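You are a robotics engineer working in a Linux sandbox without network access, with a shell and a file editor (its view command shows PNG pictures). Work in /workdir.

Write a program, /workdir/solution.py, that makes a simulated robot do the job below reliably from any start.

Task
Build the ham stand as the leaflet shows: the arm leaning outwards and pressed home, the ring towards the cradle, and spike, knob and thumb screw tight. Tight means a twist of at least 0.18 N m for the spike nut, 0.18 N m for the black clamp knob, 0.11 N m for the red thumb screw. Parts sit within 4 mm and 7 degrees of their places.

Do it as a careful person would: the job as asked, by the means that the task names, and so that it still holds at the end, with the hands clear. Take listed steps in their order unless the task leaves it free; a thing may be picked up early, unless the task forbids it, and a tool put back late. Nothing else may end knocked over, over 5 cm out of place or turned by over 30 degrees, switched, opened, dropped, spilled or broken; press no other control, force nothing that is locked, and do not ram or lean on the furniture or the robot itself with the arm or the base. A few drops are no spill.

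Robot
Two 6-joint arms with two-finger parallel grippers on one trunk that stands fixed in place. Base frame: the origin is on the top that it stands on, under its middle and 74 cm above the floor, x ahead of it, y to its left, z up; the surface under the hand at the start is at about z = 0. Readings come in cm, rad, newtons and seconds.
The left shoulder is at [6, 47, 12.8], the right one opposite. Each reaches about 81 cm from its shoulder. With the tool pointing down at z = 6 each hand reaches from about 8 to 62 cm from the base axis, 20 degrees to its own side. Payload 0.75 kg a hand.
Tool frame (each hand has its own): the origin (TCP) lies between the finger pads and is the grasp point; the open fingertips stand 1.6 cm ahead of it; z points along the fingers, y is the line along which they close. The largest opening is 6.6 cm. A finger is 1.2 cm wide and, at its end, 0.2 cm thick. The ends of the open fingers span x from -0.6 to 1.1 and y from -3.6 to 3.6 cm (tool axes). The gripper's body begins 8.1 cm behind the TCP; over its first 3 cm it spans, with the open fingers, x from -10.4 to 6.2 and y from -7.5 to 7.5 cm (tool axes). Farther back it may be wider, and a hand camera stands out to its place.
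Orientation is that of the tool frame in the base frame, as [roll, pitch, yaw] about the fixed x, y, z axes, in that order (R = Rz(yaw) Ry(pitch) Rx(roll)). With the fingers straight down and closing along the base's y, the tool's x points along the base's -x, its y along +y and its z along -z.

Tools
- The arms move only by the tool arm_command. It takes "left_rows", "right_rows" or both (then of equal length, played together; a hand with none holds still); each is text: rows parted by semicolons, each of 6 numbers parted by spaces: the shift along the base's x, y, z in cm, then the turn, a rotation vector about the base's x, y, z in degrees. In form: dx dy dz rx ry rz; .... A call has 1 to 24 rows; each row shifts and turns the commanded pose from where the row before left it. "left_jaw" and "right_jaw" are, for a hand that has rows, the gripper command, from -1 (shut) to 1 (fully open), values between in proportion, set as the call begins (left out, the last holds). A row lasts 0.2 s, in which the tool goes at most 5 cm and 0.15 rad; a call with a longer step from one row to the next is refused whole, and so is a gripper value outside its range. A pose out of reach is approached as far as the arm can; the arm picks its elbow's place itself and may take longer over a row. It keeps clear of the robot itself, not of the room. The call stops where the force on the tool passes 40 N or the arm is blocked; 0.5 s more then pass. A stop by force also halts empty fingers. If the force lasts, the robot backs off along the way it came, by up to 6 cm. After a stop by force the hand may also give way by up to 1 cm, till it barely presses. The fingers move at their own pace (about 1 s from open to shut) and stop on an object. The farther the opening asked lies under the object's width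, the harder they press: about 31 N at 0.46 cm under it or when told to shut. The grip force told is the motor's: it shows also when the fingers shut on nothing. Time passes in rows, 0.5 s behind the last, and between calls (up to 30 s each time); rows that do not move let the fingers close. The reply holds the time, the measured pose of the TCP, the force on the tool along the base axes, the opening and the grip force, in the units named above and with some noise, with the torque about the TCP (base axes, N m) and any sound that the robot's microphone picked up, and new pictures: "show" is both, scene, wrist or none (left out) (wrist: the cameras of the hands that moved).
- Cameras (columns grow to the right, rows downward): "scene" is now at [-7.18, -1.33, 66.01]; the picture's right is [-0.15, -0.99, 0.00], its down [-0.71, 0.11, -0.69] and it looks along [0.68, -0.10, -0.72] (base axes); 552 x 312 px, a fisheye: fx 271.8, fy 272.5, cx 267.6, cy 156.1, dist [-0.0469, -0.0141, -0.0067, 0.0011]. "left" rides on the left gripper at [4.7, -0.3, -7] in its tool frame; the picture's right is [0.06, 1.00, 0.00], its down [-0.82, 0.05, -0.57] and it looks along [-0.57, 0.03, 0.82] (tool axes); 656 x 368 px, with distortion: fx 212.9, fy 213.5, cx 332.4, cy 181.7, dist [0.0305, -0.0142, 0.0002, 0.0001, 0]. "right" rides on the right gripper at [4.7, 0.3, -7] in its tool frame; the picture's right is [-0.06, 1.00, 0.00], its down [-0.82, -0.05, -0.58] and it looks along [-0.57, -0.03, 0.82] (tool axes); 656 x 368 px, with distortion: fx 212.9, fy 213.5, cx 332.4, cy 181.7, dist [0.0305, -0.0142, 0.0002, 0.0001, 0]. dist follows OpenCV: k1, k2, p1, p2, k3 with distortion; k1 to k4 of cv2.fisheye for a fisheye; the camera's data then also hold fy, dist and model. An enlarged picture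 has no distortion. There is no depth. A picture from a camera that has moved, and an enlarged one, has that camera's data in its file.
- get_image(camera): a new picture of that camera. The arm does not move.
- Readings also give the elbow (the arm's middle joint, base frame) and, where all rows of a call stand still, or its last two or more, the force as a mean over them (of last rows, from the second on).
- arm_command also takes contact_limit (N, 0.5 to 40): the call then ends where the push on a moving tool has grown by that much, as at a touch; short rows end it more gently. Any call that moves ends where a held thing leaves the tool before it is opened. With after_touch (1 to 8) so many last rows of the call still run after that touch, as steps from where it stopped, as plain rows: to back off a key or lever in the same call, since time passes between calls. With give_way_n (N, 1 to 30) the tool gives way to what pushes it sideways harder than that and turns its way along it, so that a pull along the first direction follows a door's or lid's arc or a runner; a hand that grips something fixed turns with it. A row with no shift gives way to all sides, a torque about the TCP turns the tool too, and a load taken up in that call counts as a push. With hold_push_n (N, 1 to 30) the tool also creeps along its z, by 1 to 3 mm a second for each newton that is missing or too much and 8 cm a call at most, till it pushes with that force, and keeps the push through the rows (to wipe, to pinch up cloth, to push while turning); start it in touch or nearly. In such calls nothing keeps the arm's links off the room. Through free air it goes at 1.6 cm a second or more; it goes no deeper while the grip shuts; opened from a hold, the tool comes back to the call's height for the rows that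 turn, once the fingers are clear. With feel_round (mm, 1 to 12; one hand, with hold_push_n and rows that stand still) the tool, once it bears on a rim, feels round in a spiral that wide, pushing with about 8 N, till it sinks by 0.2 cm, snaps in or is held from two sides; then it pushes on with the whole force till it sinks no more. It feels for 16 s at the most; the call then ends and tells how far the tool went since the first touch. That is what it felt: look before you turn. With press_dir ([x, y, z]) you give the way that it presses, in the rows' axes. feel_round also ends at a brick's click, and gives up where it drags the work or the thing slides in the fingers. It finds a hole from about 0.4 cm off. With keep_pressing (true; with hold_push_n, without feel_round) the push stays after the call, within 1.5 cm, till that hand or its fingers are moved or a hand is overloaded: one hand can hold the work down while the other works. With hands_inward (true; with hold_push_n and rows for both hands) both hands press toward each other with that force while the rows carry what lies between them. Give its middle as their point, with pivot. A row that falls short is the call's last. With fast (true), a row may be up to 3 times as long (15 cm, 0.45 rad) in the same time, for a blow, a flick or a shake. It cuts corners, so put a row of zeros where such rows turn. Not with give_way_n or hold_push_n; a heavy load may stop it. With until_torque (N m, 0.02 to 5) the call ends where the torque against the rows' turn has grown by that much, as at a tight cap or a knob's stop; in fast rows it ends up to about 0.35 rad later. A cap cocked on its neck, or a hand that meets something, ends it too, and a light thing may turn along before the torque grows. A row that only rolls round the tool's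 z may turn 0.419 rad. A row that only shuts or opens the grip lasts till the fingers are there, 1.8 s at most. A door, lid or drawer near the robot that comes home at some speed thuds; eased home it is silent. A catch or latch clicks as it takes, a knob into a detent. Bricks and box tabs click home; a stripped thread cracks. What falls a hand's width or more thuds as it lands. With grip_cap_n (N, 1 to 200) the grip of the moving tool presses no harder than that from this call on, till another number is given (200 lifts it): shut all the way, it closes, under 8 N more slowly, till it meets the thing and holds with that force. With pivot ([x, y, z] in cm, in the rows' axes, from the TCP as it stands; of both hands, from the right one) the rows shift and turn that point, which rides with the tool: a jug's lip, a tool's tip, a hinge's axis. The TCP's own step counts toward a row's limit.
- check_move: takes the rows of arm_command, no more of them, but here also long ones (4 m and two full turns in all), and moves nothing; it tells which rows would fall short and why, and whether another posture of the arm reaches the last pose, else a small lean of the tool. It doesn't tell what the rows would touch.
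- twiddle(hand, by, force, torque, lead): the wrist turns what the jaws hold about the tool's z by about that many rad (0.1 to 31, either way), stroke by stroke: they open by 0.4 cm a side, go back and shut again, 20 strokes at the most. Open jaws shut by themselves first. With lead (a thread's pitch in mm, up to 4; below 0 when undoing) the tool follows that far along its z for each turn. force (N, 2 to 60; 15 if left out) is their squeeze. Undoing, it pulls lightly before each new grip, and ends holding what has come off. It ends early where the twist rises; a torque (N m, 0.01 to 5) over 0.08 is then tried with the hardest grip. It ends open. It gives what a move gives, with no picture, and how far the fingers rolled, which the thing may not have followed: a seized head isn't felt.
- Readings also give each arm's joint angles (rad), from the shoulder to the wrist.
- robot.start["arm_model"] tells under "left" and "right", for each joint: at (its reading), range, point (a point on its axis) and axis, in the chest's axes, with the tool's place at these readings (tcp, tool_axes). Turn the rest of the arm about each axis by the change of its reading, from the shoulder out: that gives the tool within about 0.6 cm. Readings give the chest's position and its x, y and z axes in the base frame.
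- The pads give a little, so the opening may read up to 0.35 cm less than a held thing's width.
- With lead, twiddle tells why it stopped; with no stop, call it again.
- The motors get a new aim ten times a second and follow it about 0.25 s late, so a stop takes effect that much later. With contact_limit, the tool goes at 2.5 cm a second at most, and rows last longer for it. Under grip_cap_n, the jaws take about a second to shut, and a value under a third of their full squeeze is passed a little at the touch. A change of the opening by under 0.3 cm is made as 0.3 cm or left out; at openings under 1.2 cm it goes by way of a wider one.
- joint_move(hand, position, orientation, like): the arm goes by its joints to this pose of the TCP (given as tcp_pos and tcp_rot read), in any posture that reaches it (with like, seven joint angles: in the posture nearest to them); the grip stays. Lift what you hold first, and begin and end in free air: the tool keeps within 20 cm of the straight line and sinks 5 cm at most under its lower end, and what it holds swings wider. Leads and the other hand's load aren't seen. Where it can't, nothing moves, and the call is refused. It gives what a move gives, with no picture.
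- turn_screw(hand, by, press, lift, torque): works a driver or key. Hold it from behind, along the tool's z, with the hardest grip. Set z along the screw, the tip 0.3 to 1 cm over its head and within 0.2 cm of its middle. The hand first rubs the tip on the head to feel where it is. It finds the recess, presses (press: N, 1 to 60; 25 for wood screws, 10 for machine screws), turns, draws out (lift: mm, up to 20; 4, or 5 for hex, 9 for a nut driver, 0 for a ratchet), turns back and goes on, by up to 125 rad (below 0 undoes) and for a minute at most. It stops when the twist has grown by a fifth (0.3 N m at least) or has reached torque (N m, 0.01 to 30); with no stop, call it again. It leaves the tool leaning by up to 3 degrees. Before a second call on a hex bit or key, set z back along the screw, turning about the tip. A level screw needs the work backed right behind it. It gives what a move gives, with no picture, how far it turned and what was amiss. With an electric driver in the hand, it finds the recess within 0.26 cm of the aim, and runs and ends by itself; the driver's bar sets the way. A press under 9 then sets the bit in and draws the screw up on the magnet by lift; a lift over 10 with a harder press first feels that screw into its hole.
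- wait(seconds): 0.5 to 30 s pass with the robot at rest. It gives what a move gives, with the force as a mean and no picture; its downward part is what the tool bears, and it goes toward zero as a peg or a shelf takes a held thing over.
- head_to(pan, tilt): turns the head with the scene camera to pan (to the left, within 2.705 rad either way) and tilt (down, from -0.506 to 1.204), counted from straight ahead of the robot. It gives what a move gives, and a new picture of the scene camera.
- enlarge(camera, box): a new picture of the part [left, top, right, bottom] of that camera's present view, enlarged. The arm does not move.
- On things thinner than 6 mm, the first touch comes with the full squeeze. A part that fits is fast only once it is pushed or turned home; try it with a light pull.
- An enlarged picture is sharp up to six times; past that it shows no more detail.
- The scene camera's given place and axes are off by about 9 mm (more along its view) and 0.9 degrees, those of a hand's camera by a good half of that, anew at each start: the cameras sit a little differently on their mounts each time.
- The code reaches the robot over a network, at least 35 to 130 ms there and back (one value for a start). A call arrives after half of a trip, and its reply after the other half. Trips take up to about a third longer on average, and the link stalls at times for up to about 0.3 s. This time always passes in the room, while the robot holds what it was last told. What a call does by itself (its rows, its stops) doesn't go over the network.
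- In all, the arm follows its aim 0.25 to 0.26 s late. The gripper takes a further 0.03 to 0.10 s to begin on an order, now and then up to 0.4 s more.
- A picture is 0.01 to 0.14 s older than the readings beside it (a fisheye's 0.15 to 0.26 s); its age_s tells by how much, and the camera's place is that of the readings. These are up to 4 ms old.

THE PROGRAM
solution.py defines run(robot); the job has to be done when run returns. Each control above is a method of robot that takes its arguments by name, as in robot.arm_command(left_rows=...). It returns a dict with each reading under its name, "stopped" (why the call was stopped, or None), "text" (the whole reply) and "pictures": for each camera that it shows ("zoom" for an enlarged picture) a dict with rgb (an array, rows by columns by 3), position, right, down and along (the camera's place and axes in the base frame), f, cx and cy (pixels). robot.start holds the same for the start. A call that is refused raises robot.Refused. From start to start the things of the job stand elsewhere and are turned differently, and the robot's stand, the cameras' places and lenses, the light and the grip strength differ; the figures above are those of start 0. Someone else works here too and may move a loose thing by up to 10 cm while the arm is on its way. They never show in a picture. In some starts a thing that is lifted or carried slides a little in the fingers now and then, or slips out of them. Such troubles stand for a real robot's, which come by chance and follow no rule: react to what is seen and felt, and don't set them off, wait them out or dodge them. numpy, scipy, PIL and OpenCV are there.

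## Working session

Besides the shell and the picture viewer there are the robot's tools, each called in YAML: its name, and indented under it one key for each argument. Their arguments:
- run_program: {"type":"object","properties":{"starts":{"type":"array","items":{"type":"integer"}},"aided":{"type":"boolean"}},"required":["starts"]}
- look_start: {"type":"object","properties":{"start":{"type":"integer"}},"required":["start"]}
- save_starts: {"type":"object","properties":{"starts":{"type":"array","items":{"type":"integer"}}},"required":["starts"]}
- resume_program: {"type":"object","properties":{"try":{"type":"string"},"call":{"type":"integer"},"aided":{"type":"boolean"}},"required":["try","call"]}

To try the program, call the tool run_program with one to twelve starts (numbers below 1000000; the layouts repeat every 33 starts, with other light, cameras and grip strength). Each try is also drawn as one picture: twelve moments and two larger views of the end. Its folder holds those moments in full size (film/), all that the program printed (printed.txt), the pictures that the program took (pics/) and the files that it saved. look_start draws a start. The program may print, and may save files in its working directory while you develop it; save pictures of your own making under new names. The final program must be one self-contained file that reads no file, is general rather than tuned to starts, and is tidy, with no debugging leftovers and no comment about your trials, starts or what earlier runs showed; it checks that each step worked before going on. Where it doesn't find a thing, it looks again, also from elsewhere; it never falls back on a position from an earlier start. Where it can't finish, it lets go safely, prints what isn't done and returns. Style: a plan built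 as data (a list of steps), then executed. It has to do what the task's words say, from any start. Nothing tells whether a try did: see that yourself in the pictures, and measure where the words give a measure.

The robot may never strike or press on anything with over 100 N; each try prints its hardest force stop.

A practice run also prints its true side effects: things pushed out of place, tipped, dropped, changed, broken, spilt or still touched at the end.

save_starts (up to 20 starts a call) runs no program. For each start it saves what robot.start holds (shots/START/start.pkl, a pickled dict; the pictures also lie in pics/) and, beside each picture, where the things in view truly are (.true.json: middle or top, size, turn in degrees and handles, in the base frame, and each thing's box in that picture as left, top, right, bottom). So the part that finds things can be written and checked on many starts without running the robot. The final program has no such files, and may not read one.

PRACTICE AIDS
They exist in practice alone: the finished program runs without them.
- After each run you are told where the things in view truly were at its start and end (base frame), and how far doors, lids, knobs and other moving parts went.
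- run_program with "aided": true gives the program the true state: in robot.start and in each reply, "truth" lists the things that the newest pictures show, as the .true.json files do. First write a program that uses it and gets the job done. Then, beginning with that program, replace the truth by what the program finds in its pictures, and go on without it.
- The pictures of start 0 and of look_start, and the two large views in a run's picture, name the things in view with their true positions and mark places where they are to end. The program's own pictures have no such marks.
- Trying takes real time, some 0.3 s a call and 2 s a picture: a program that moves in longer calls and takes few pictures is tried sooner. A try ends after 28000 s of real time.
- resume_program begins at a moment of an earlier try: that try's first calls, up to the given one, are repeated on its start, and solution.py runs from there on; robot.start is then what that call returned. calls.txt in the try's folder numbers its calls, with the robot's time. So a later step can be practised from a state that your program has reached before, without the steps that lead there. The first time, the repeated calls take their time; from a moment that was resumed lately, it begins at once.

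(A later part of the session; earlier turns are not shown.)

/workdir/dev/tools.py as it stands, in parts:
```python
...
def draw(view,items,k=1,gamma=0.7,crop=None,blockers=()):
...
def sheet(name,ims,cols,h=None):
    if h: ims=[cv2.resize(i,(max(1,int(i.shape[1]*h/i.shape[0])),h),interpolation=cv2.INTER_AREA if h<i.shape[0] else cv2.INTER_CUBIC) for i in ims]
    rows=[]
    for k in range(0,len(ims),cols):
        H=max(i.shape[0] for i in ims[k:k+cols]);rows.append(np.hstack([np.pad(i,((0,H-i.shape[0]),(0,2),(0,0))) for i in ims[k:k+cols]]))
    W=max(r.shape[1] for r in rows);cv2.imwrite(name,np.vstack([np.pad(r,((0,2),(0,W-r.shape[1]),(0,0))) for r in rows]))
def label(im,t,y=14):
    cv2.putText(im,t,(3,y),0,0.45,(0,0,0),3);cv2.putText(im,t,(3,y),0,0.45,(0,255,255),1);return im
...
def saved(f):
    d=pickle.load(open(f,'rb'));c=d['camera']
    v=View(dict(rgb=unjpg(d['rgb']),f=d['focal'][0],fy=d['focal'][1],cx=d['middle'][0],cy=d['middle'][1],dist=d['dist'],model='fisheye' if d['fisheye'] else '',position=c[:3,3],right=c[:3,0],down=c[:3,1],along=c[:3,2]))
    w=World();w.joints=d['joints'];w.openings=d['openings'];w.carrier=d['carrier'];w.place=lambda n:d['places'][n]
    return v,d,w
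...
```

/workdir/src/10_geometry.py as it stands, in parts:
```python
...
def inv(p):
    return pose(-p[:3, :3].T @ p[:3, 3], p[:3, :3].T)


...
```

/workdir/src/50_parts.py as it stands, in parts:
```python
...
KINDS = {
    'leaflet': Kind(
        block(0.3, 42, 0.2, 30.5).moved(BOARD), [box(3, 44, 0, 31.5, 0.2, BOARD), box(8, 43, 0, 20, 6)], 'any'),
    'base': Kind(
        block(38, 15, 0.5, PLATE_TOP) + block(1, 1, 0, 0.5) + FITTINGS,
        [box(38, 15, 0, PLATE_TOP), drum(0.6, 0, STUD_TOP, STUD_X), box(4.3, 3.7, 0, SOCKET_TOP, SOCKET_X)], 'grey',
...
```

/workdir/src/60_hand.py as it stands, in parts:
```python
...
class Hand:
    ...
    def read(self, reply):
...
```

```bash
cd /workdir && ls runs | tail -15; cat dev/p.sh; cat dev/tools.py; cat dev/shapefit.py; R=$(ls -d runs/032*start83*); echo $R; grep -n "screw" $R/printed.txt | head -120 | cut -c1-190
```

```text
031_start59
031_start60
031_start64
032_start66
032_start67
032_start76
032_start83
032_start86
032_start87
032_start88
032_start97
032_start990004
032_start990007
032_start990014
032_start990015
#!/bin/bash
# p.sh RUN from to : printed lines between these call numbers (by marks)
awk -v a=$2 -v b=$3 '/^== mark/{n=$3+0} n>=a && n<b' /workdir/runs/$1/printed.txt | grep -v '^\.\.\.' | sed 's/stopped in row//; s/; the commanded pose.*//; s/  */ /g; s/\[ /[/g; s/== mark/=/' | cut -c1-${4:-120}
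import glob,pickle,sys,json,time
for f in sorted(glob.glob('/workdir/src/*.py')): exec(compile(open(f).read(),f,'exec'))
np.set_printoptions(precision=3, suppress=True, linewidth=200)
def draw(view,items,k=1,gamma=0.7,crop=None,blockers=()):
    im=(255*(view.rgb[...,::-1]/255.)**gamma).astype('uint8');im=cv2.resize(im,None,fx=k,fy=k,interpolation=cv2.INTER_CUBIC)
    allp=[]
    for i,(s,p) in enumerate(items):
        pts,_=view.outline(s,p,blockers,count=500);u=(view.project(apply(p,pts))+.5)*k-.5;allp.append(u)
        for a in u: cv2.circle(im,(int(round(a[0]*16)),int(round(a[1]*16))),10,[(255,255,0),(255,0,255),(0,255,255),(0,255,0)][i%4],-1,cv2.LINE_AA,4)
    if crop is not None and len(np.vstack(allp)):
        u=np.vstack(allp);lo=np.maximum(u.min(0)-crop,0).astype(int);hi=(u.max(0)+crop).astype(int);im=im[lo[1]:hi[1],lo[0]:hi[0]]
    return im
def sheet(name,ims,cols,h=None):
    if h: ims=[cv2.resize(i,(max(1,int(i.shape[1]*h/i.shape[0])),h),interpolation=cv2.INTER_AREA if h<i.shape[0] else cv2.INTER_CUBIC) for i in ims]
    rows=[]
    for k in range(0,len(ims),cols):
        H=max(i.shape[0] for i in ims[k:k+cols]);rows.append(np.hstack([np.pad(i,((0,H-i.shape[0]),(0,2),(0,0))) for i in ims[k:k+cols]]))
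    W=max(r.shape[1] for r in rows);cv2.imwrite(name,np.vstack([np.pad(r,((0,2),(0,W-r.shape[1]),(0,0))) for r in rows]))
def label(im,t,y=14):
    cv2.putText(im,t,(3,y),0,0.45,(0,0,0),3);cv2.putText(im,t,(3,y),0,0.45,(0,255,255),1);return im
def close(n,run='006_start0'): return View(pickle.load(open(f'/workdir/runs/{run}/{n}.pkl','rb'))[0])
def ortho(view,plane,x0,x1,y0,y1,k=60,gamma=.6):
    """picture rectified onto the xy plane of a pose, with a cm grid"""
    xs=np.arange(x0,x1,1/k);ys=np.arange(y1,y0,-1/k);g=np.stack(np.meshgrid(xs,ys),-1);P=apply(plane,np.dstack([g,0*g[...,0]]))
    im=(255*(view.sample(view.project(P),view.rgb)[...,::-1]/255.)**gamma).astype('uint8').copy()
    for x in range(int(np.ceil(x0)),int(x1)+1):
        for y in range(int(np.ceil(y0)),int(y1)+1): cv2.drawMarker(im,(int(round((x-x0)*k)),int(round((y1-y)*k))),(255,255,0),0,7)
        cv2.putText(im,str(x),(int((x-x0)*k)-4,12),0,.4,(0,255,255),1)
    for y in range(int(np.ceil(y0)),int(y1)+1): cv2.putText(im,str(y),(2,int((y1-y)*k)+4),0,.4,(0,255,255),1)
    return im
def unjpg(a): return cv2.imdecode(a,1) if a.ndim<3 else a
def saved(f):
    d=pickle.load(open(f,'rb'));c=d['camera']
    v=View(dict(rgb=unjpg(d['rgb']),f=d['focal'][0],fy=d['focal'][1],cx=d['middle'][0],cy=d['middle'][1],dist=d['dist'],model='fisheye' if d['fisheye'] else '',position=c[:3,3],right=c[:3,0],down=c[:3,1],along=c[:3,2]))
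    w=World();w.joints=d['joints'];w.openings=d['openings'];w.carrier=d['carrier'];w.place=lambda n:d['places'][n]
    return v,d,w
def truth(s): return {t['name'].split()[-1]: t for c in ('scene', 'left', 'right') for t in json.load(open(f'/workdir/shots/{s % 33}/pics/000_{c}.true.json'))['things']}
class FakeEyes(Eyes):
    def __init__(self,w): self.world=w
def load_chart(f):
    d=pickle.load(open(f,'rb'));w=World();w.__dict__.update(d['world']);w.belief.__dict__.update(d['belief']);c=Chart.__new__(Chart);c.__dict__.update(d['chart']);c.rgb=unjpg(c.rgb);c.smooth=cv2.GaussianBlur(c.rgb.astype(np.float32),(0,0),.8);c.seen=c.seen if c.seen.ndim==2 else np.unpackbits(c.seen)[:c.width*c.height].reshape(c.height,-1)>0;c.sort_colours(np.zeros_like(c.seen))
    return w,FakeEyes(w),c
def load_mark(f):
    d=pickle.load(open(f'/workdir/runs/{f}.pkl','rb'));w=World();w.__dict__.update(d['world']);w.belief.__dict__.update(d['belief'])
    w.seats={n:SEATS[n] if s<0 else LODGINGS[n][s] for n,s in w.seats.items()};return w
def scatter(x,y,c=None,xr=None,yr=None,title='',W=290,H=260):
    im=np.full((H,W,3),255,'uint8');xr=xr or (x.min(),x.max());yr=yr or (y.min(),y.max());c=np.zeros(len(x)) if c is None else c
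    P=[(200,0,0),(0,150,0),(0,0,220),(0,160,200),(180,0,180),(180,160,0),(0,0,0),(120,120,120)]
    f=lambda a,b:(int((a-xr[0])/(xr[1]-xr[0])*(W-30)+25),int(H-15-(b-yr[0])/(yr[1]-yr[0])*(H-32)))
    for t in np.linspace(*yr,5): cv2.line(im,f(xr[0],t),f(xr[1],t),(220,220,220));cv2.putText(im,'%.3g'%t,(0,f(0,t)[1]+3),0,.33,(0,0,0))
    for t in np.linspace(*xr,5): cv2.putText(im,'%.3g'%t,(f(t,0)[0]-12,H-3),0,.33,(0,0,0))
    for a,b,k in zip(x,y,c): cv2.circle(im,f(a,b),1,P[int(k)%8],-1)
    cv2.putText(im,title,(25,11),0,.4,(0,0,0));return im
exec(open('/workdir/dev/tools.py').read())
import os
def cradle(p):
    s=loft([oblong(5,2*p['half'],0),oblong(5,2*p['half'],p['t']),oblong(p['hole'],p['hole'],p['t']),oblong(p['hole'],p['hole'],0)],True)
    w=block(5,p['L'],-p['tw'],0).moved(shift(0,p['y0'],p['z0'])@turn(X*p['a'])@shift(0,p['L']/2,0))
    return s+w+w.moved(turn(Z*np.pi))
def arm(p):
    s=loft([oblong(p['tl']-2*p['c'],p['tw']-2*p['c'],-p['th']),oblong(p['tl'],p['tw'],p['c']-p['th']),oblong(p['tl'],p['tw'],0)])
    r=[]
    for t in np.linspace(0,1,11):
        lo=p['a0']*(1-t)+p['a1']*t+p['a2']*4*t*(1-t);hi=p['b0']*(1-t)+p['b1']*t+p['b2']*4*t*(1-t)
        r.append(oblong(hi-lo,p['w']*(1-t)+p['w1']*t+p['w2']*4*t*(1-t),t*p['H'],(hi+lo)/2))
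    top=p['top']
    return s+loft(r)+(block(p['n'],p['n'],p['H'],p['H']+p['nh'])+lathe([(p['sr'],p['H']+p['nh']),(p['sr'],top-.22),(p['tip'],top)],16)).moved(shift(p['sx']))
def ring(p):
    s=loft([oblong(8.7,p['w'],0,p['cx']),oblong(8.7,p['w'],p['t'],p['cx']),oblong(p['hole'],p['hole'],p['t']),oblong(p['hole'],p['hole'],0)],True)
    b=lathe([(3.5,-p['b']),(3.5,p['b']),(p['ri'],p['b']),(p['ri'],-p['b'])],36,True).moved(shift(p['rx'],0,p['rz'])@turn(Y*np.pi/2))
    return s+b+lathe([(p['br'],p['rz']+3.3),(p['br'],p['top']),(p['ch'],p['top']),(p['hr'],p['top']-p['ch']+p['hr']),(p['hr'],p['rz']+3.3)],24,True).moved(shift(p['rx']))
def stud(p):
    return block(p['n'],p['n'],p['H'],p['s'])+lathe([(p['r'],p['s']),(p['r'],6.5-p['c']),(p['tip'],6.5)],20)
def socket(p):
    return loft([oblong(p['l'],p['w'],p['H']),oblong(p['l'],p['w'],p['top']),oblong(p['il']+2*p['c'],p['iw']+2*p['c'],p['top']),oblong(p['il'],p['iw'],p['top']-p['cz']),oblong(p['il'],p['iw'],p['H'])],True)
def base(p): return block(38,15,0,p['H'])+stud(p).moved(shift(p['x0']))+socket(p).moved(shift(p['x1']))
def screw(p):
    c=p['c'];l=3.4;w=p['w'];z0=p['z0']
    def ro(l,w,z): return [(i*(l/2-a),j*(w/2-b),z) for i,j,o in((1,1,1),(-1,1,-1),(-1,-1,1),(1,-1,-1)) for a,b in [(0,c),(c,0)][::o]]
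    return loft([ro(l-c,w-c,z0),ro(l,w,z0+c),ro(l,w,p['top']-c),ro(l-c,w-c,p['top'])])+lathe([(p['cr'],p['z1']),(p['cr'],z0)],24)+lathe([(p['tip'],0),(p['r'],p['tc']),(p['r'],p['z1'])],16)
M={
'dish':(lambda p:lathe([(p['r0'],0),(5.45,p['h']),(p['ri'],p['h']),(p['rj'],p['t']),(p['r'],p['t']),(p['r'],0)],48,True),dict(h=1.9,ri=5.1,rj=4.8,r0=5.1,t=.3,r=.78)),
'spacer':(lambda p:lathe([(2.1,0),(2.1,p['h']),(p['c'],p['h']),(p['r'],p['h']-p['c']+p['r']),(p['r'],0)],36,True),dict(h=2.0,c=.87,r=.76)),
'washer':(lambda p:lathe([(1.35,0),(1.35,p['h']),(p['c'],p['h']),(p['r'],p['h']-p['c']+p['r']),(p['r'],0)],36,True),dict(h=.9,c=.55,r=.45)),
'knob':(lambda p:lathe([(p['r0'],0),(p['r1'],p['z1']),(1.7,p['z2']),(1.7,p['z3']),(p['r4'],p['z4']),(p['r5'],p['h'])]),dict(r0=1.5,r1=1.6,z1=.9,z2=1.5,z3=2.1,r4=1.5,z4=2.55,r5=1.1,h=2.8)),
'nut':(lambda p:lathe([(p['c'],0),(1.28,0),(1.28,p['h']),(p['r'],p['h']),(p['tip'],p['top']),(0.001,p['top']),(0.001,1),(.4,1),(.4,.15)],24,True),dict(c=.55,h=1.6,r=.9,tip=.08,top=4.0)),
'cradle':(cradle,dict(half=2.4,t=.5,hole=1.06,L=5.,tw=.4,y0=2.35,z0=.5,a=.8)),
'arm':(arm,dict(tl=3.04,tw=2.4,th=2.3,c=.2,a0=-2.15,a1=.7,a2=-.13,b0=2.15,b1=4.4,b2=-.9,w=3.3,H=12.3,n=1.2,nh=.59,sx=2.5,w1=3.1,w2=0.01,top=15.1,sr=.4,tip=.22)),
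'ring':(ring,dict(w=3.,cx=-2.75,t=.6,hole=1.1,b=1.,ri=3.1,rx=-5.6,rz=4.0,br=.95,top=8.6,ch=.55,hr=.4)),
'screw':(screw,dict(c=.2,w=1.2,z0=2.5,top=4.,cr=.85,z1=1.8,tip=.22,r=.4,tc=.3)),
'holder':(lambda p:block(12,7,0,2.4)+loft([oblong(p['a']+.01,p['aw']+.01,2.401,p['x0']),oblong(p['a'],p['aw'],2.401,p['x0']),oblong(p['a'],p['aw'],2.39,p['x0'])],True)+loft([oblong(p['b']+.01,p['b']+.01,2.401,p['x1']),oblong(p['b'],p['b'],2.401,p['x1']),oblong(p['b'],p['b'],2.39,p['x1'])],True),dict(a=3.1,aw=2.5,b=.95,x0=-2.5,x1=4.2)),
'base':(base,dict(H=2.,n=1.,s=4.9,r=.4,c=.3,tip=.22,x0=-11.,x1=13.5,l=4.4,w=3.8,top=4.2,il=3.,iw=2.4,cz=.25)|{'c':.25}),
}
def data(n):
    out=[]
    for run,s in(('006_start0',0),('008_start31',31)):
        T={t['name'].split()[-1]:t for t in json.load(open(f'/workdir/shots/{s}/pics/000_scene.true.json'))['things']}
        for nm in([n] if n!='base' else['stud','socket']):
          for f in sorted(glob.glob(f'/workdir/runs/{run}/{nm}?.pkl')):
            if n=='knob' and s==0: continue
            o=pickle.load(open(f,'rb'));t=T.get(n) or o[2]
            out.append((View(o[0]),t,f))
    return out
def init(n,S,v,t):
    c=np.array(t['centre']);y=t['yaw']*DEG
    if t['tilt']>45:
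        G=[pose(c,rot(Z*y)@rot(X*s*t['tilt']*DEG))@shift(*-S.centre) for s in(1,-1)]
        if n=='nut': G=[pose(c,rot(Z*a)@rot(X*np.pi/2))@shift(*-S.centre) for a in np.arange(0,6.28,.15)]
    else: G=[pose(c,rot(Z*y))@shift(*-S.centre)]
    e=v.eye
    G=[shift(*e)@turn(w*DEG)@shift(*-e)@g for g in G for w in ([v.camera[:3,2]*a for a in(-4,0,4)] if n!='nut' else [0*Z])]
    best=[fit(S,g,spread(.8,4*DEG),[v],reach=8) for g in seek(S,G,v,2.5,keep=2)]
    return max(best,key=lambda b:b[2])
def run(n,fixed=(),iters=8,**over):
    fn,p=M[n];p=dict(p,**over);S=fn(p);D=data(n);P=[]
    for v,t,f in D:
        q,c,s=init(n,S,v,t);P.append(q)
    keys=[k for k in p if k not in fixed]
    for it,width in enumerate(np.geomspace(6,1.,iters).tolist()+[1.]*4):
        S=fn(p);Sd=[fn(dict(p,**{k:p[k]+1e-4})) for k in keys];nk=len(keys);N=nk+6*len(D)
        A=np.diag([1/.2**2]*nk+([1/.5**2]*3+[1/.05**2]*3)*len(D));bb=np.zeros(N);sup=[]
        for i,(v,t,f) in enumerate(D):
            pts,al=v.outline(S,P[i],count=700)
            if len(pts)<10: sup.append(0);continue
            E=S.edges;d=E[:,1]-E[:,0];sh=np.clip(np.einsum('pek,ek->pe',pts[:,None]-E[None,:,0],d)/np.sum(d*d,1),0,1)
            idx=np.linalg.norm(E[None,:,0]+sh[...,None]*d-pts[:,None],axis=2).argmin(1);sh=sh[np.arange(len(pts)),idx][:,None]
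            px,nr=v.across(P[i],pts,al);off,cl=v.edges_near(px,nr,int(2.5*width)+1)
            w=cl*np.exp(-.5*(off/width)**2);sup.append((cl*(abs(off)<1.5)).max(1).mean());w/=w.sum(1,keepdims=True)+.2
            W=apply(P[i],pts);sl=np.stack([np.sum((v.project(W+.01*a)-px)*nr,1)/.01 for a in np.eye(3)],1)
            J=np.zeros((len(pts),N));J[:,nk+6*i:nk+6*i+6]=np.c_[sl,np.cross(W-P[i][:3,3],sl)]
            for j,s2 in enumerate(Sd):
                if len(s2.edges)!=len(E): continue
                dp=(s2.edges[idx,0]*(1-sh)+s2.edges[idx,1]*sh-pts)/1e-4@P[i][:3,:3].T;J[:,j]=np.sum(dp*sl,1)
            A+=.25/width**2*(J.T*w.sum(1))@J;bb+=.25/width**2*J.T@(w*off).sum(1)
        x=np.linalg.solve(A,bb)
        for j,k in enumerate(keys): p[k]+=x[j]
        P=[nudge(q,x[nk+6*i:nk+6*i+6]) for i,q in enumerate(P)]
    print(n,{k:round(float(v),3) for k,v in p.items()},np.round(sup,2));S=fn(p)
    pickle.dump((p,P),open(f'/workdir/tmp/fit_{n}.pkl','wb'))
    return [label(draw(v,[(S,q)],1,crop=12),os.path.basename(f)[:-4]) for (v,t,f),q in zip(D,P)]
if __name__=='__main__':
    ims=[]
    for n in sys.argv[1:]: r=run(n);ims+=r[:1]+r[1::2][:4]
    sheet('/workdir/tmp/a.png',ims,7,270)
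runs/032_start83
3:leaflet 1.92; base 1.83; holder 1.85; arm 1.57; cradle 1.56; ring 1.43; dish 1.43; spacer 1.77; washer 1.76; knob 1.64; screw 1.62; nut 1.41;    #3 chart scene leaflet[63.  -2.  13.2] base
261:== mark 664: begin fit screw
262:screw plan r(43,-32 t27) r(44,-36 t27) r(45,-38 t38) r(r 36, 17 t65) 4s
263:   #99 right screw sup 0.69 surp 1.6 d [-0.07 -0.02 -0.05] [0.2 0.2 2. ]
264:   #100 right screw sup 0.74 surp 1.0 d [ 0.   -0.02 -0.02] [0.5 0.2 0.4]
265:   #101 right screw sup 0.60 surp 1.6 d [ 0.02 -0.15 -0.34] [2.9 1.3 0.1]
266:== mark 676: pick screw
267:screw plan r(46,-36 t24) r(48,-37 t38) r(r 36, 17 t65) 3s
268:   #102 right screw sup 0.52 surp 2.1 d [ 0.02 -0.04 -0.11] [-1.1 -4.  -0.1]
269:   #102 right screw WARY sup 0.55 surp 0.9 d [ 0.02 -0.02 -0.54] [-1.4 -7.7 -0.2]
270:   #103 right screw sup 0.67 surp 0.5 d [-0.06 -0.    0.06] [ 0.1 -0.1 -0.5]
271:== mark 685: let_go screw
272:screw plan r(48,-37 t38) r(r 36, 17 t65) 1s
273:   #104 right screw sup 0.83 surp 1.2 d [-0.09 -0.04 -0.16] [-0.1  0.4 -0.2]
274:   #105 right screw sup 0.79 surp 1.4 d [-0.03  0.01 -0.03] [-0.7 -0.6 -0. ]
275:   #106 right screw sup 0.68 surp 1.4 d [-0.03  0.01 -0.18] [-1.5 -4.6 -0.1]
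276:   #106 right screw WARY sup 0.74 surp 0.7 d [-0.05  0.01 -0.35] [-5.2 -4.8  0.6]
277:== mark 699: pick screw
278:screw plan r(40,-40 t45) r(40,-40 t38) r(r 36, 17 t65) 2s
279:   #107 right screw sup 0.65 surp 1.6 d [ 0.11 -0.    0.3 ] [ 0.   3.  -0.3]
280:   #108 right screw sup 0.73 surp 2.0 d [-0.05  0.06 -0.11] [ 0.2 -1.5 -0.5]
281:== mark 707: let_go screw
282:screw plan r(40,-40 t38) r(r 36, 17 t65) 1s
283:   #109 right screw sup 0.77 surp 1.4 d [-0.1  -0.   -0.15] [-0.4 -0.1  0. ]
284:   #110 right screw sup 0.76 surp 1.7 d [-0.01 -0.02 -0.05] [-0.5 -1.1  0. ]
285:   #111 right screw sup 0.64 surp 1.2 d [ 0.01  0.05 -0.07] [-1.7 -3.3 -0.7]
286:   #111 right screw WARY sup 0.68 surp 1.1 d [-0.2   0.01 -0.38] [-0.1  2.8 -0.5]
287:== mark 716: pick screw
288:screw plan r(r 36, 17 t62) 1s
289:   #112 right screw sup 0.63 surp 1.5 d [ 0.01 -0.07 -0.01] [ 1.6 -1.1  1.2]
290:   #112 right screw WARY sup 0.76 surp 1.1 d [0.26 0.44 0.04] [10.5 -5.5 -0.4]
293:screw plan r(h 41,-26 t50) r(h 41,-26 t65) r(r 36, 17 t65) 4s
294:   #113 right screw sup 0.67 surp 1.3 d [-0.03  0.02 -0.04] [-0.7 -1.6 -0.4]
295:   #113 right screw WARY sup 0.75 surp 1.2 d [ 0.27 -0.29  0.02] [-4.4 -5.7 -1.9]
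297:screw plan r(38,-40 t46) r(38,-40 t38) r(r 36, 16 t65) 2s
298:   #114 right screw sup 0.66 surp 1.2 d [ 0.07 -0.    0.09] [ 0.4 -1.5 -0.2]
299:   #115 right screw sup 0.78 surp 2.3 d [-0.03  0.16 -0.16] [-0.3 -1.4 -2.2]
300:== mark 733: let_go screw
301:screw plan r(38,-40 t38) r(r 36, 16 t65) 1s
302:   #116 right screw sup 0.79 surp 1.7 d [-0.13  0.01 -0.16] [-0.4  0.1 -0.2]
303:   #117 right screw sup 0.74 surp 2.0 d [-0.01 -0.01 -0.08] [-0.4 -1.3 -0.1]
304:   #118 right screw sup 0.66 surp 1.1 d [ 0.03  0.02 -0.08] [-1.3 -3.  -0.3]
305:== mark 743: pick screw
306:screw plan r(r 36, 17 t62) 0s
307:   #119 right screw sup 0.63 surp 0.7 d [ 0.01 -0.   -0.06] [ 0.4 -0.4 -0.1]
308:   #119 right screw WARY sup 0.75 surp 1.6 d [0.45 0.88 0.08] [16.7 -8.3 -1.2]
311:screw plan r(h 40,-24 t44) r(h 40,-24 t65) r(r 36, 17 t65) 3s
312:   #120 right screw sup 0.64 surp 0.7 d [-0.01  0.04  0.05] [0.1 0.4 0.1]
313:   #120 right screw WARY sup 0.71 surp 1.7 d [-0.12  0.51  0.1 ] [ 9.7  3.2 -5.4]
315:   screw through gate 1.87 [-0.06 -0.09  1.66] axis [0.2 0.1] yaw -179.7 F [-3.4, -3.5, 9.1] op 3.29
317:   screw felt [0.3  0.81 0.84] axis [ 0.7 -1.7] yaw -179.9 F [0.0, -0.6, 1.1] op 3.29
318:   screw down [-0.24  0.42  0.79] axis [ 0.3 -1. ] yaw -179.5 F [-10.3, -10.9, 18.6] op 3.29
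319:fit: the screw does not go onto the holder
320:== mark 760: begin fit screw
321:screw plan r(h 40,-24 t44) r(h 40,-24 t65) r(r 36, 17 t65) 3s
322:   #121 right screw sup 0.67 surp 0.7 d [-0.09  0.07  0.05] [ 1.2  1.3 -0.1]
325:   screw through gate 1.87 [-0.05 -0.04  1.66] axis [ 0.  -0.1] yaw -179.8 F [0.1, 2.4, 8.4] op 3.29
327:   screw felt [0.21 0.8  0.8 ] axis [ 0.8 -0.8] yaw -179.5 F [-1.7, -1.5, 0.1] op 3.29
328:   screw down [-0.12  0.49  0.75] axis [ 0.2 -1.1] yaw -179.7 F [-8.5, -11.3, 16.4] op 3.29
329:fit: the screw does not go onto the holder
330:== mark 770: begin fit screw
331:screw plan r(h 40,-24 t45) r(h 40,-23 t70) r(r 36, 16 t70) 3s
332:   #122 right screw sup 0.69 surp 0.5 d [-0.06  0.11 -0.02] [ 1.6  0.9 -0.2]
333:   #122 right screw WARY sup 0.75 surp 0.6 d [-0.17  0.3   0.01] [ 4.   2.7 -1.4]
335:   screw through gate 1.87 [-0.14  0.01  1.74] axis [ 0.1 -0.3] yaw -179.6 F [-0.3, 2.0, 9.6] op 3.29
337:   screw felt [0.25 0.74 0.72] axis [ 1.1 -1.5] yaw -179.2 F [0.4, -0.9, -1.3] op 3.29
338:   screw down [-0.2   0.5   0.64] axis [ 0.  -1.2] yaw -179.5 F [-6.6, -8.6, 12.6] op 3.29
339:fit: the screw does not go onto the holder
340:screw plan r(h 40,-24 t47) r(h 40,-23 t60) r(42,-37 t43) 2s
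341:   #123 right screw sup 0.71 surp 0.8 d [-0.05  0.22  0.07] [3.1 0.8 0.3]
344:   screw through gate 1.87 [-0.02  0.07  1.75] axis [ 0.2 -0.2] yaw -180.0 F [-0.6, 1.2, 12.4] op 3.29
346:   screw felt [0.15 0.28 0.64] axis [ 0.3 -0.5] yaw -179.8 F [-1.2, -2.6, 1.3] op 3.29
347:   screw down [-0.18  0.1   0.57] axis [ 0.1 -0.6] yaw -179.5 F [-9.9, -10.3, 12.6] op 3.29
348:recover: the screw does not go onto the holder
349:== mark 789: begin fit screw
350:screw plan r(h 40,-24 t50) r(h 40,-23 t65) r(r 36, 17 t65) 3s
351:   #124 right screw sup 0.67 surp 0.6 d [-0.03 -0.01 -0.01] [-0.2 -0.   0.1]
354:   screw through gate 1.87 [-0.06  0.06  1.74] axis [ 0.1 -0. ] yaw -180.0 F [-0.6, 2.2, 10.7] op 3.29
356:   screw felt [-0.04  0.4   0.6 ] axis [ 0.7 -0.6] yaw -179.6 F [-2.1, -2.2, 1.2] op 3.29
357:   screw down [-0.19  0.23  0.53] axis [ 0.4 -0.8] yaw -179.8 F [-7.6, -6.9, 14.3] op 3.29
358:fit: the screw does not go onto the holder
359:== mark 799: begin fit screw
360:screw plan r(h 40,-23 t50) r(h 40,-23 t65) r(r 36, 16 t65) 2s
361:   #125 right screw sup 0.71 surp 0.8 d [0.06 0.01 0.01] [-0.1 -0.4  0. ]
363:   screw through gate 1.87 [-0.05  0.11  1.75] axis [ 0.  -0.5] yaw -179.6 F [-1.5, -0.6, 11.2] op 3.29
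365:   screw felt [-0.    0.53  0.55] axis [ 0.4 -0.8] yaw -179.1 F [-0.6, -0.8, 0.4] op 3.29
366:   screw down [-0.11  0.44  0.51] axis [ 0. -1.] yaw -179.8 F [-7.6, -10.8, 13.1] op 3.29
367:fit: the screw does not go onto the holder
368:screw plan r(h 40,-23 t50) r(h 40,-22 t55) r(29,-22 t48) 3s
369:   #126 right screw sup 0.70 surp 0.4 d [-0.03  0.02 -0.04] [ 0.2  0.4 -0.4]
371:   screw through gate 1.87 [0.08 0.03 1.75] axis [-0.1 -0.1] yaw -179.9 F [-0.8, 1.2, 10.0] op 3.29
373:   screw felt [0.13 0.43 0.58] axis [ 0.3 -0.7] yaw -179.7 F [-1.5, -2.4, 0.9] op 3.29
374:   screw down [-0.09  0.2   0.53] axis [ 0.2 -0.4] yaw -179.7 F [-10.3, -11.4, 14.7] op 3.29
375:recover: the screw does not go onto the holder
376:== mark 817: begin fit screw
377:screw plan r(h 40,-23 t50) r(h 40,-22 t65) r(r 36, 16 t65) 3s
378:   #127 right screw sup 0.69 surp 0.4 d [ 0.02 -0.04  0.06] [-0.3 -0.2 -0.2]
381:   screw through gate 1.87 [-0.07  0.09  1.73] axis [-0.1 -0.4] yaw -179.7 F [-2.6, -2.3, 10.8] op 3.29
383:   screw felt [-0.05  0.52  0.56] axis [ 0.5 -1.1] yaw -179.2 F [-0.6, -2.1, 1.1] op 3.29
384:   screw down [-0.29  0.32  0.52] axis [ 0.3 -0.9] yaw -179.3 F [-8.9, -11.2, 13.4] op 3.29
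385:fit: the screw does not go onto the holder
386:== mark 827: begin fit screw
387:screw plan r(h 40,-23 t49) r(h 40,-22 t65) r(r 36, 16 t65) 3s
388:   #128 right screw sup 0.69 surp 0.4 d [ 0.02  0.02 -0.02] [ 0.1 -0.2  0.4]
391:   screw through gate 1.87 [-0.09  0.    1.74] axis [ 0.3 -0.1] yaw -179.9 F [-3.9, -3.0, 10.0] op 3.29
393:   screw felt [0.21 0.29 0.49] axis [-0.  -1.2] yaw -179.4 F [0.0, -1.5, 0.2] op 3.29
394:   screw down [-0.07  0.16  0.47] axis [-0.2 -0.7] yaw -179.3 F [-8.8, -9.6, 13.6] op 3.29
395:fit: the screw does not go onto the holder
397:calls 837 real 2473 s | GAVE UP at ('fit', 'screw') | 77:dish is not where it should be | 760:screw does not go onto holder | 770:screw does not go onto holder | 779:screw does not go on
```

```bash
cd /workdir && cat src/30_view.py src/70_survey.py
```

```text
# ---------------------------------------------------------------- pictures

class View:
    """A picture with its lens. `camera` is the camera's pose (x right, y down, z along)."""

    def __init__(self, picture, camera=None):
        self.rgb = picture['rgb']
        self.height, self.width = self.rgb.shape[:2]
        self.focal = np.array([picture['f'], picture.get('fy', picture['f'])])
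        self.middle = np.array([picture['cx'], picture['cy']])
        self.fisheye = picture.get('model') == 'fisheye'
        self.dist = np.array(picture.get('dist', np.zeros(5)), float)
        axes = np.c_[picture['right'], picture['down'], picture['along']]
        self.told = pose(picture['position'], Rotation.from_matrix(axes).as_matrix())
        self.camera = self.told if camera is None else camera
        self.smooth = cv2.GaussianBlur(self.rgb.astype(np.float32), (0, 0), 0.8)

    @property
    def eye(self):
        return self.camera[:3, 3]

    def project(self, points):
        local = apply(inv(self.camera), points)
        flat = local[..., :2] / np.maximum(local[..., 2:], 0.05)
        r2 = np.sum(flat ** 2, axis=-1, keepdims=True)
        k = self.dist
        if self.fisheye:
            r = np.sqrt(r2) + 1e-12
            t = np.arctan(r)
            flat = flat / r * t * (1 + k[0] * t ** 2 + k[1] * t ** 4 + k[2] * t ** 6 + k[3] * t ** 8)
        elif k.any():
            r2 = np.minimum(r2, 3.6)
            tangential = np.array([k[3], k[2]])
            flat = flat * (1 + k[0] * r2 + k[1] * r2 ** 2 + k[4] * r2 ** 3
                           + 2 * (flat @ tangential)[..., None]) + r2 * tangential
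        return flat * self.focal + self.middle

    def inside(self, pixels, margin=0):
        return np.all((pixels >= margin) & (pixels <= np.array([self.width, self.height]) - 1 - margin), axis=-1)

    def sample(self, pixels, image=None):
        image = self.smooth if image is None else image
        return cv2.remap(image, pixels.astype(np.float32), None, cv2.INTER_LINEAR, borderMode=cv2.BORDER_REPLICATE)

    def outline(self, shape, place, blockers=(), count=350):
        """Points along the shape's visible edges, in its own frame, and the edges' directions."""
        eye = apply(inv(place), self.eye)
        facing = np.sum(shape.normals * unit(eye - shape.edges.mean(axis=1))[:, None], axis=2)
        rim = facing[:, 0] * facing[:, 1] < 0
        edges = shape.edges[rim | shape.sharp & (facing.max(axis=1) > 0)]
        ends = np.clip(self.project(apply(place, edges)), -self.width / 2, 1.5 * self.width)
        run = np.r_[0, np.cumsum(np.linalg.norm(ends[:, 1] - ends[:, 0], axis=1) + 1e-6)]
        marks = np.arange(0.5, run[-1], max(2.0, run[-1] / count))
        index = np.searchsorted(run, marks) - 1
        share = ((marks - run[index]) / np.diff(run)[index])[:, None]
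        points = edges[index, 0] * (1 - share) + edges[index, 1] * share
        along = unit(edges[index, 1] - edges[index, 0])
        world = apply(place, points)
        seen = self.inside(self.project(world), 3) & (apply(inv(self.camera), world)[:, 2] > 1)
        seen[seen] = ~shape.hides(eye, points[seen])
        for blocker in blockers:
            seen[seen] = ~blocker.hides(self.eye, world[seen])
        return points[seen], along[seen]

    def silhouette(self, shape, corner=(0, 0), size=None):
        """The pixels that a shape covers, in a window of the picture."""
        mask = np.zeros(size or (self.height, self.width), np.uint8)
        triangles = shape.triangles[apply(inv(self.camera), shape.triangles)[..., 2].min(axis=1) > 2]
        for triangle in np.round(16 * (self.project(triangles) - corner)).astype(np.int32):
            cv2.fillConvexPoly(mask, triangle, 1, shift=4)
        return mask

    def across(self, place, points, along):
        """The pixels of edge points and the normals of the edges there."""
        pixels = self.project(apply(place, points))
        tangent = unit(self.project(apply(place, points + 0.01 * along)) - pixels)
        return pixels, tangent[:, ::-1] * [-1, 1]

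    def edges_near(self, pixels, normals, reach):
        """Along each normal: the offsets of the picture's edges, and how clear each is (0 to 1)."""
        steps = np.arange(-reach - 2, reach + 3)
        line = pixels[:, None] + steps[None, :, None] * normals[:, None]
        aside = normals[:, None, ::-1] * [-1.5, 1.5]
        colour = (self.sample(line) + self.sample(line + aside) + self.sample(line - aside)) / 3
        slope = np.linalg.norm(colour[:, 2:] - colour[:, :-2], axis=2)
        before, here, after = slope[:, :-2], slope[:, 1:-1], slope[:, 2:]
        peak = (here > before) & (here >= after) & self.inside(line[:, 2:-2], 1)
        offsets = steps[2:-2] + np.where(peak, (after - before) / np.maximum(2 * (2 * here - before - after), 1e-6), 0)
        contrast = here / (colour[:, 2:-2].mean(axis=2) + 40)
        return offsets, peak * contrast ** 2 / (contrast ** 2 + 0.12 ** 2)


def spread(position, angle, frame=None):
    """The covariance of a twist, from its deviations along and about the axes of a frame."""
    axes = np.kron(np.eye(2), np.eye(3) if frame is None else frame[:3, :3])
    deviation = np.r_[np.broadcast_to(position, 3), np.broadcast_to(angle, 3)]
    return axes @ np.diag(deviation ** 2) @ axes.T


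def fit(shape, prior, covariance, views, start=None, blockers=(), reach=8.0):
    """Pulls the shape's edges onto those in the views.

    Returns the pose, its covariance and the share of the outline that lies on an edge."""
    place = prior if start is None else start
    stiffness = np.linalg.inv(covariance)
    normal_matrix, support = stiffness, 0.0
    for width in np.r_[np.geomspace(reach, 1.0, 7), 1.0, 0.8]:
        outlines = [view.outline(shape, place, blockers) for view in views]
        for _ in range(2):
            normal_matrix, pull = stiffness.copy(), stiffness @ gap(prior, place)
            backed = [np.zeros(1)]
            for view, (points, along) in zip(views, outlines):
                if len(points) < 5:
                    continue
                pixels, normals = view.across(place, points, along)
                offsets, clear = view.edges_near(pixels, normals, int(2.5 * width) + 1)
                weight = clear * np.exp(-0.5 * (offsets / width) ** 2)
                backed.append((clear * (np.abs(offsets) < 1.5)).max(axis=1))
                weight = weight / (weight.sum(axis=1, keepdims=True) + 0.2)
                world = apply(place, points)
                slope = np.stack([np.sum((view.project(world + 0.01 * axis) - pixels) * normals, axis=1) / 0.01
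                                  for axis in (X, Y, Z)], axis=1)
                jacobian = np.c_[slope, np.cross(world - place[:3, 3], slope)]
                trust = 0.25 / width ** 2
                normal_matrix += trust * (jacobian.T * weight.sum(axis=1)) @ jacobian
                pull += trust * jacobian.T @ (weight * offsets).sum(axis=1)
            place = nudge(place, np.linalg.solve(normal_matrix, pull))
            support = np.concatenate(backed).mean()
    return place, np.linalg.inv(normal_matrix), support


def seek(shape, guesses, view, radius, blockers=(), keep=3):
    """Slides each guessed pose across the picture by up to radius; returns the best matches."""
    distance = np.linalg.norm(apply(guesses[0], shape.centre) - view.eye)
    scale = min(1.0, max(28 / shape.radius, 5.0) * distance / view.focal[0])
    small = cv2.GaussianBlur(cv2.resize(view.smooth, None, fx=scale, fy=scale, interpolation=cv2.INTER_AREA),
                             (0, 0), 0.6)
    dx, dy = (cv2.Sobel(small, cv2.CV_32F, *order) / 4 for order in ((1, 0), (0, 1)))
    slopes = np.array([np.linalg.norm(dx * np.cos(a) + dy * np.sin(a), axis=2) for a in np.arange(8) * np.pi / 8])
    contrast = np.maximum(slopes - 1.5 * np.roll(slopes, 4, 0), 0) / (small.mean(axis=2) + 40)
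    maps = np.array([cv2.GaussianBlur(cv2.dilate(m, np.ones((3, 3))), (0, 0), 1.0)
                     for m in contrast ** 2 / (contrast ** 2 + 0.15 ** 2)])
    span = int(radius / distance * view.focal[0] * scale) + 1
    windows = np.lib.stride_tricks.sliding_window_view(
        np.pad(maps, ((0, 0), (span, span), (span, span)), constant_values=0.15), (2 * span + 1,) * 2, (1, 2))
    steps = np.arange(-span, span + 1)
    far = np.hypot(*np.meshgrid(steps, steps)) / span
    found = []
    for guess in guesses:
        points, along = view.outline(shape, guess, blockers, count=260)
        if len(points) < 12:
            continue
        pixels, normals = view.across(guess, points, along)
        bins = np.round(np.arctan2(normals[:, 1], normals[:, 0]) * 8 / np.pi).astype(int) % 8
        columns, rows = np.clip(np.round((pixels + 0.5) * scale - 0.5), 0, np.array(small.shape[1::-1]) - 1).astype(int).T
        score = windows[bins, rows, columns].mean(axis=0) - 0.05 * far ** 2
        row, column = np.unravel_index(score.argmax(), score.shape)
        middle = points.mean(axis=0)
        ray = apply(inv(view.camera) @ guess, middle)
        moved = ray + np.r_[steps[[column, row]] / scale / view.focal * ray[2], 0]
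        moved *= np.linalg.norm(ray) / np.linalg.norm(moved)
        found.append((score.max(), view.camera @ pose(rotation=swing(ray, moved)) @ inv(view.camera) @ guess))
    return [place for _, place in sorted(found, key=lambda item: -item[0])[:keep]]



# ---------------------------------------------------------------- finding things

def soft(value, low, high):
    return np.clip((value - low) / (high - low), 0, 1).astype(np.float32)


def grown(mask, pixels):
    return cv2.dilate(mask, cv2.getStructuringElement(cv2.MORPH_ELLIPSE, (2 * pixels + 1,) * 2))


@dataclass
class Sighting:
    name: str
    place: np.ndarray
    score: float


class Chart(View):
    """Pictures taken from one point, redrawn as a single view straight down onto the table."""

    def __init__(self, views, low, high, scale=8):
        eye, self.scale = views[0].eye, scale       # pixels for each cm
        x, y = (np.arange(top, bottom, -1 / scale) for top, bottom in zip(high, low))
        ground = np.dstack([*np.meshgrid(x, y, indexing='ij'), np.zeros((len(x), len(y)))])
        rgb, self.seen = np.zeros(ground.shape, np.uint8), np.zeros(ground.shape[:2], bool)
        for view in views:
            pixels = view.project(ground)
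            inside = view.inside(pixels, 1) & (unit(ground - eye) @ view.camera[:3, 2] > 0.47)
            rgb[inside] = view.sample(pixels, view.rgb)[inside]
            self.seen |= inside
        super().__init__(dict(rgb=rgb, f=eye[2] * self.scale, cx=(high[1] - eye[1]) * self.scale,
                              cy=(high[0] - eye[0]) * self.scale, position=eye, right=-Y, down=-X, along=-Z))
        self.source, self.mount = views[0].source, views[0].mount + [inv(views[0].camera) @ self.camera]
        self.sort_colours(np.zeros_like(self.seen))

    def sort_colours(self, slate):
        """Notes how much each pixel has of each colour, as it stands out from the green table or the base's slate."""
        logs = np.log(cv2.GaussianBlur(self.rgb.astype(np.float32), (0, 0), 1.3) + 6)
        tone = np.dstack([logs[..., 0] - logs[..., 1], logs[..., 2] - logs[..., 1], logs.mean(axis=2)])
        lit = tone[self.seen & (tone[..., 2] > np.log(50))]
        green = -np.maximum(lit[:, 0] + lit[:, 1], 2 * lit[:, 0] + lit[:, 1] / 3)
        red, blue, light = (tone - np.median(lit[green > np.percentile(green, 96) - 0.1], axis=0)).transpose(2, 0, 1)
        other = np.max([soft(red + blue, 0.06, 0.2), soft(red, 0.15, 0.3), soft(light, -0.9, -1.3)], axis=0)
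        bare = (1 - other) * self.seen
        around = cv2.blur(bare * light, (9 * self.scale,) * 2) / (cv2.blur(bare, (9 * self.scale,) * 2) + 0.02)
        other = np.maximum(other, 0.8 * soft(light - around, -0.3, -0.55))
        if slate.any():
            other[slate] = soft(np.abs(tone[slate] - np.median(tone[slate], axis=0)).max(axis=1), 0.25, 0.5)
        gold = soft(red, 0.2, 0.35) * soft(blue + 0.25 * red, -0.1, -0.3)
        scarlet = soft(red, 0.5, 0.8) * (1 - gold)
        grey = other * (1 - gold) * (1 - scarlet)
        self.slate = slate
        self.colours = {'any': other, 'gold': gold, 'red': scarlet, 'grey': grey, 'black': grey * soft(light, -0.7, -1.1)}

    def point(self, pixel, height=0.0):
        """Where the ray through a pixel has this height."""
        ray = self.camera[:3, :3] @ np.r_[(pixel - self.middle) / self.focal, 1]
        return self.eye + ray * (height - self.eye[2]) / ray[2]

    def behind(self, shapes):
        """The pixels that these shapes cover or nearly cover."""
        return grown(np.max([self.silhouette(shape) for shape in shapes], axis=0), int(0.6 * self.scale))

    def table_top(self):
        """The top of the table, as a flat box."""
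        bare = cv2.morphologyEx(np.uint8(self.seen & (self.colours['any'] < 0.3)), cv2.MORPH_OPEN, np.ones((15, 15)))
        outline = max(cv2.findContours(bare, cv2.RETR_EXTERNAL, cv2.CHAIN_APPROX_SIMPLE)[0], key=cv2.contourArea)
        corners = np.array([self.point(pixel) for pixel in cv2.boxPoints(cv2.minAreaRect(outline))])
        frame = pose(corners.mean(axis=0), rot(Z * wrap(heading(corners[1] - corners[0]), np.pi / 2)))
        return box(*np.ptp(apply(inv(frame), corners), axis=0)[:2], -1, 0, frame=frame)

    def spots(self, kind, free, count):
        """The pixels round which there is the most of a kind's colour."""
        width = kind.shape.radius * self.scale / 2
        small = cv2.resize(self.colours[kind.colour] * free, None, fx=0.25, fy=0.25, interpolation=cv2.INTER_AREA)
        density = cv2.GaussianBlur(small, (0, 0), width / 4)
        rows, columns = np.nonzero((density == grown(density, int(width / 2))) & (density > 0.15))
        return [np.array([columns[index], rows[index]]) * 4 + 1.5 for index in np.argsort(-density[rows, columns])[:count]]

    def overlay(self, kind, guess, other, free):
        """Slides a pose to where its silhouette agrees best with what stands out from the table."""
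        middle = apply(guess, kind.shape.centre)
        pixels, slack = self.project(apply(guess, kind.shape.points)), int(kind.shape.radius * self.scale * 0.6) + 4
        low, size = pixels.min(axis=0).astype(int) - self.scale, np.ptp(pixels, axis=0).astype(int) + 2 * self.scale + 1
        inside = self.silhouette(kind.shape.moved(guess), low, tuple(size[::-1])).astype(np.float32)
        rows, columns = (np.arange(low[axis] - slack, low[axis] + size[axis] + slack) for axis in (1, 0))
        common, covered, seen, around = (
            cv2.matchTemplate(image.take(rows, 0, mode='clip').take(columns, 1, mode='clip'), mask, cv2.TM_CCORR)
            for image, mask in ((other * self.colours[kind.colour], inside), (other, inside), (free, inside),
                                (other, grown(inside, self.scale - 1) - inside)))
        agreement = (common + 2 * covered) / 3 / (np.maximum(seen, min(0.6 * inside.sum(), 140 * self.scale ** 2)) + around)
        row, column = np.unravel_index(agreement.argmax(), agreement.shape)
        moved = self.point(self.project(middle) + [column - slack, row - slack], middle[2])
        return agreement.max(), common[row, column] / max(seen[row, column], 1), pose(moved - middle) @ guess

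    def sightings(self, name, free, blockers, strayed):
        """The likeliest places of a thing among the free pixels. One that has strayed may well lie in a rare way."""
        kind, result = KINDS[name], []
        other, radius = self.colours['any'] * free, kind.shape.radius
        for pixel, up in product(self.spots(kind, free, 3 if radius > 12 else 7), kind.rests):
            floor = shift(z=PLATE_TOP * self.slate[int(pixel[1]) - 1, int(pixel[0]) - 1])
            height = apply(floor @ kind.rest(up), kind.shape.centre)[2]
            poses = [floor @ kind.rest(up, self.point(pixel, height)[:2], yaw) for yaw in kind.yaws(up, np.pi / 12)]
            overlays = sorted((self.overlay(kind, guess, other, free) for guess in poses), key=lambda overlay: -overlay[0])
            guesses = [guess for agreement, colour, guess in overlays[:4]
                       if agreement > max(0.38, overlays[0][0] - 0.15) and colour > 0.4]
            if strayed and guesses:
                guesses += seek(kind.shape, poses, self, 0.6 * radius, blockers, 2)
            for guess in guesses:
                place, _, support = fit(kind.shape, guess, spread((1, 1, 0.7), (0.03, 0.03, 0.2)), [self],
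                                        blockers=blockers, reach=self.scale / 2 + radius / 2)
                middle = apply(place, kind.shape.centre)
                place = floor @ kind.settled(pose(self.point(self.project(middle), height) - middle) @ place)
                rarity = (0.08 if strayed else 0.2) * (up is not kind.rests[0])
                result.append(Sighting(name, place, self.overlay(kind, place, other, free)[0] + support - rarity))
        return result


BY_SIZE = (('leaflet',), ('base',), ('holder', 'arm', 'dish', 'cradle', 'ring'), ('spacer', 'knob', 'washer', 'screw'),
           ('nut',))


def recognise(world, eyes, chart, least, refuted):
    """Lays the things that the world lacks into it, as far as the chart shows them with the least score.

    Returns the sightings that fell short of it."""
    hints = []
    for group in BY_SIZE:
        names = [name for name in group if name not in world.carrier]
        if not names:
            continue
        frame, half, _ = world.table
        top = block(*2 * half[:2] - (1.5 if 'leaflet' in names else 5), -0.1, 0).moved(frame @ shift(z=0.5))
        top = eyes.aimed(chart).silhouette(top) * chart.seen
        blockers = world.shapes(without=None) + ROBOT_SHAPES
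        strayed, slate = names[0] in world.last_seen, np.zeros_like(chart.seen)
        if strayed and 'base' in world.carrier:
            slate = chart.silhouette(block(37.4, 14.4, PLATE_TOP - 0.01, PLATE_TOP).moved(world.place('base'))) * chart.seen
            slate = slate > chart.behind(world.shapes(without='base') + [FITTINGS.moved(world.place('base'))])
        chart.sort_colours(slate)
        free, taken = np.float32(slate | (top > chart.behind(blockers))), np.zeros_like(top)
        found = [sighting for name in names for sighting in chart.sightings(name, free, blockers, strayed)]
        for sighting in sorted(found, key=lambda sighting: -sighting.score):
            mask = chart.silhouette(KINDS[sighting.name].shape.moved(sighting.place))
            doubted = any(name == sighting.name and np.linalg.norm(point - sighting.place[:3, 3]) < 4
                          for name, point in refuted)
            if sighting.name in world.carrier or sighting.score < 0.85 or (mask & taken).sum() > 0.3 * mask.sum():
                continue
            taken |= mask
            if sighting.score > least + 0.2 * doubted:
                world.lay(sighting.name, sighting.place, 2.0, 3 * DEG)
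                eyes.anchor(chart, sighting)
            else:
                hints.append(sighting)
    return hints
```

```bash
cd /workdir && cat > tmp/s1.py <<'EOF'
exec(open('/workdir/dev/tools.py').read())
ims=[]
for n in (118,119,120,128):
    v,d,w=saved(f'runs/032_start83/v{n}_screw.pkl')
    S=KINDS['screw'].shape
    ims.append(label(draw(v,[(S,d['prior']),(S,d['place'])],2,crop=40),str(n)))
    print(n,v.rgb.shape,v.focal, (inv(d['places']['right'])@d['place'])[:3])
sheet('tmp/m.png',ims,2,520)
EOF
python3 tmp/s1.py
```

```text
118 (373, 656, 3) [608.4 608.4] [[-0.017  0.472 -0.882  3.13 ]
 [ 1.     0.018 -0.009  0.021]
 [ 0.012 -0.882 -0.472  2.889]]
119 (373, 656, 3) [424.6 424.6] [[-0.02   0.726 -0.687  2.572]
 [ 0.999  0.038  0.012 -0.044]
 [ 0.035 -0.686 -0.727  3.762]]
120 (373, 656, 3) [445.7 445.7] [[-0.075  0.588 -0.806  2.876]
 [ 0.991  0.134  0.006 -0.008]
 [ 0.111 -0.798 -0.593  3.339]]
128 (373, 656, 3) [424.6 424.6] [[-0.007  0.649 -0.761  2.759]
 [ 0.999  0.037  0.023 -0.053]
 [ 0.043 -0.76  -0.649  3.404]]
```

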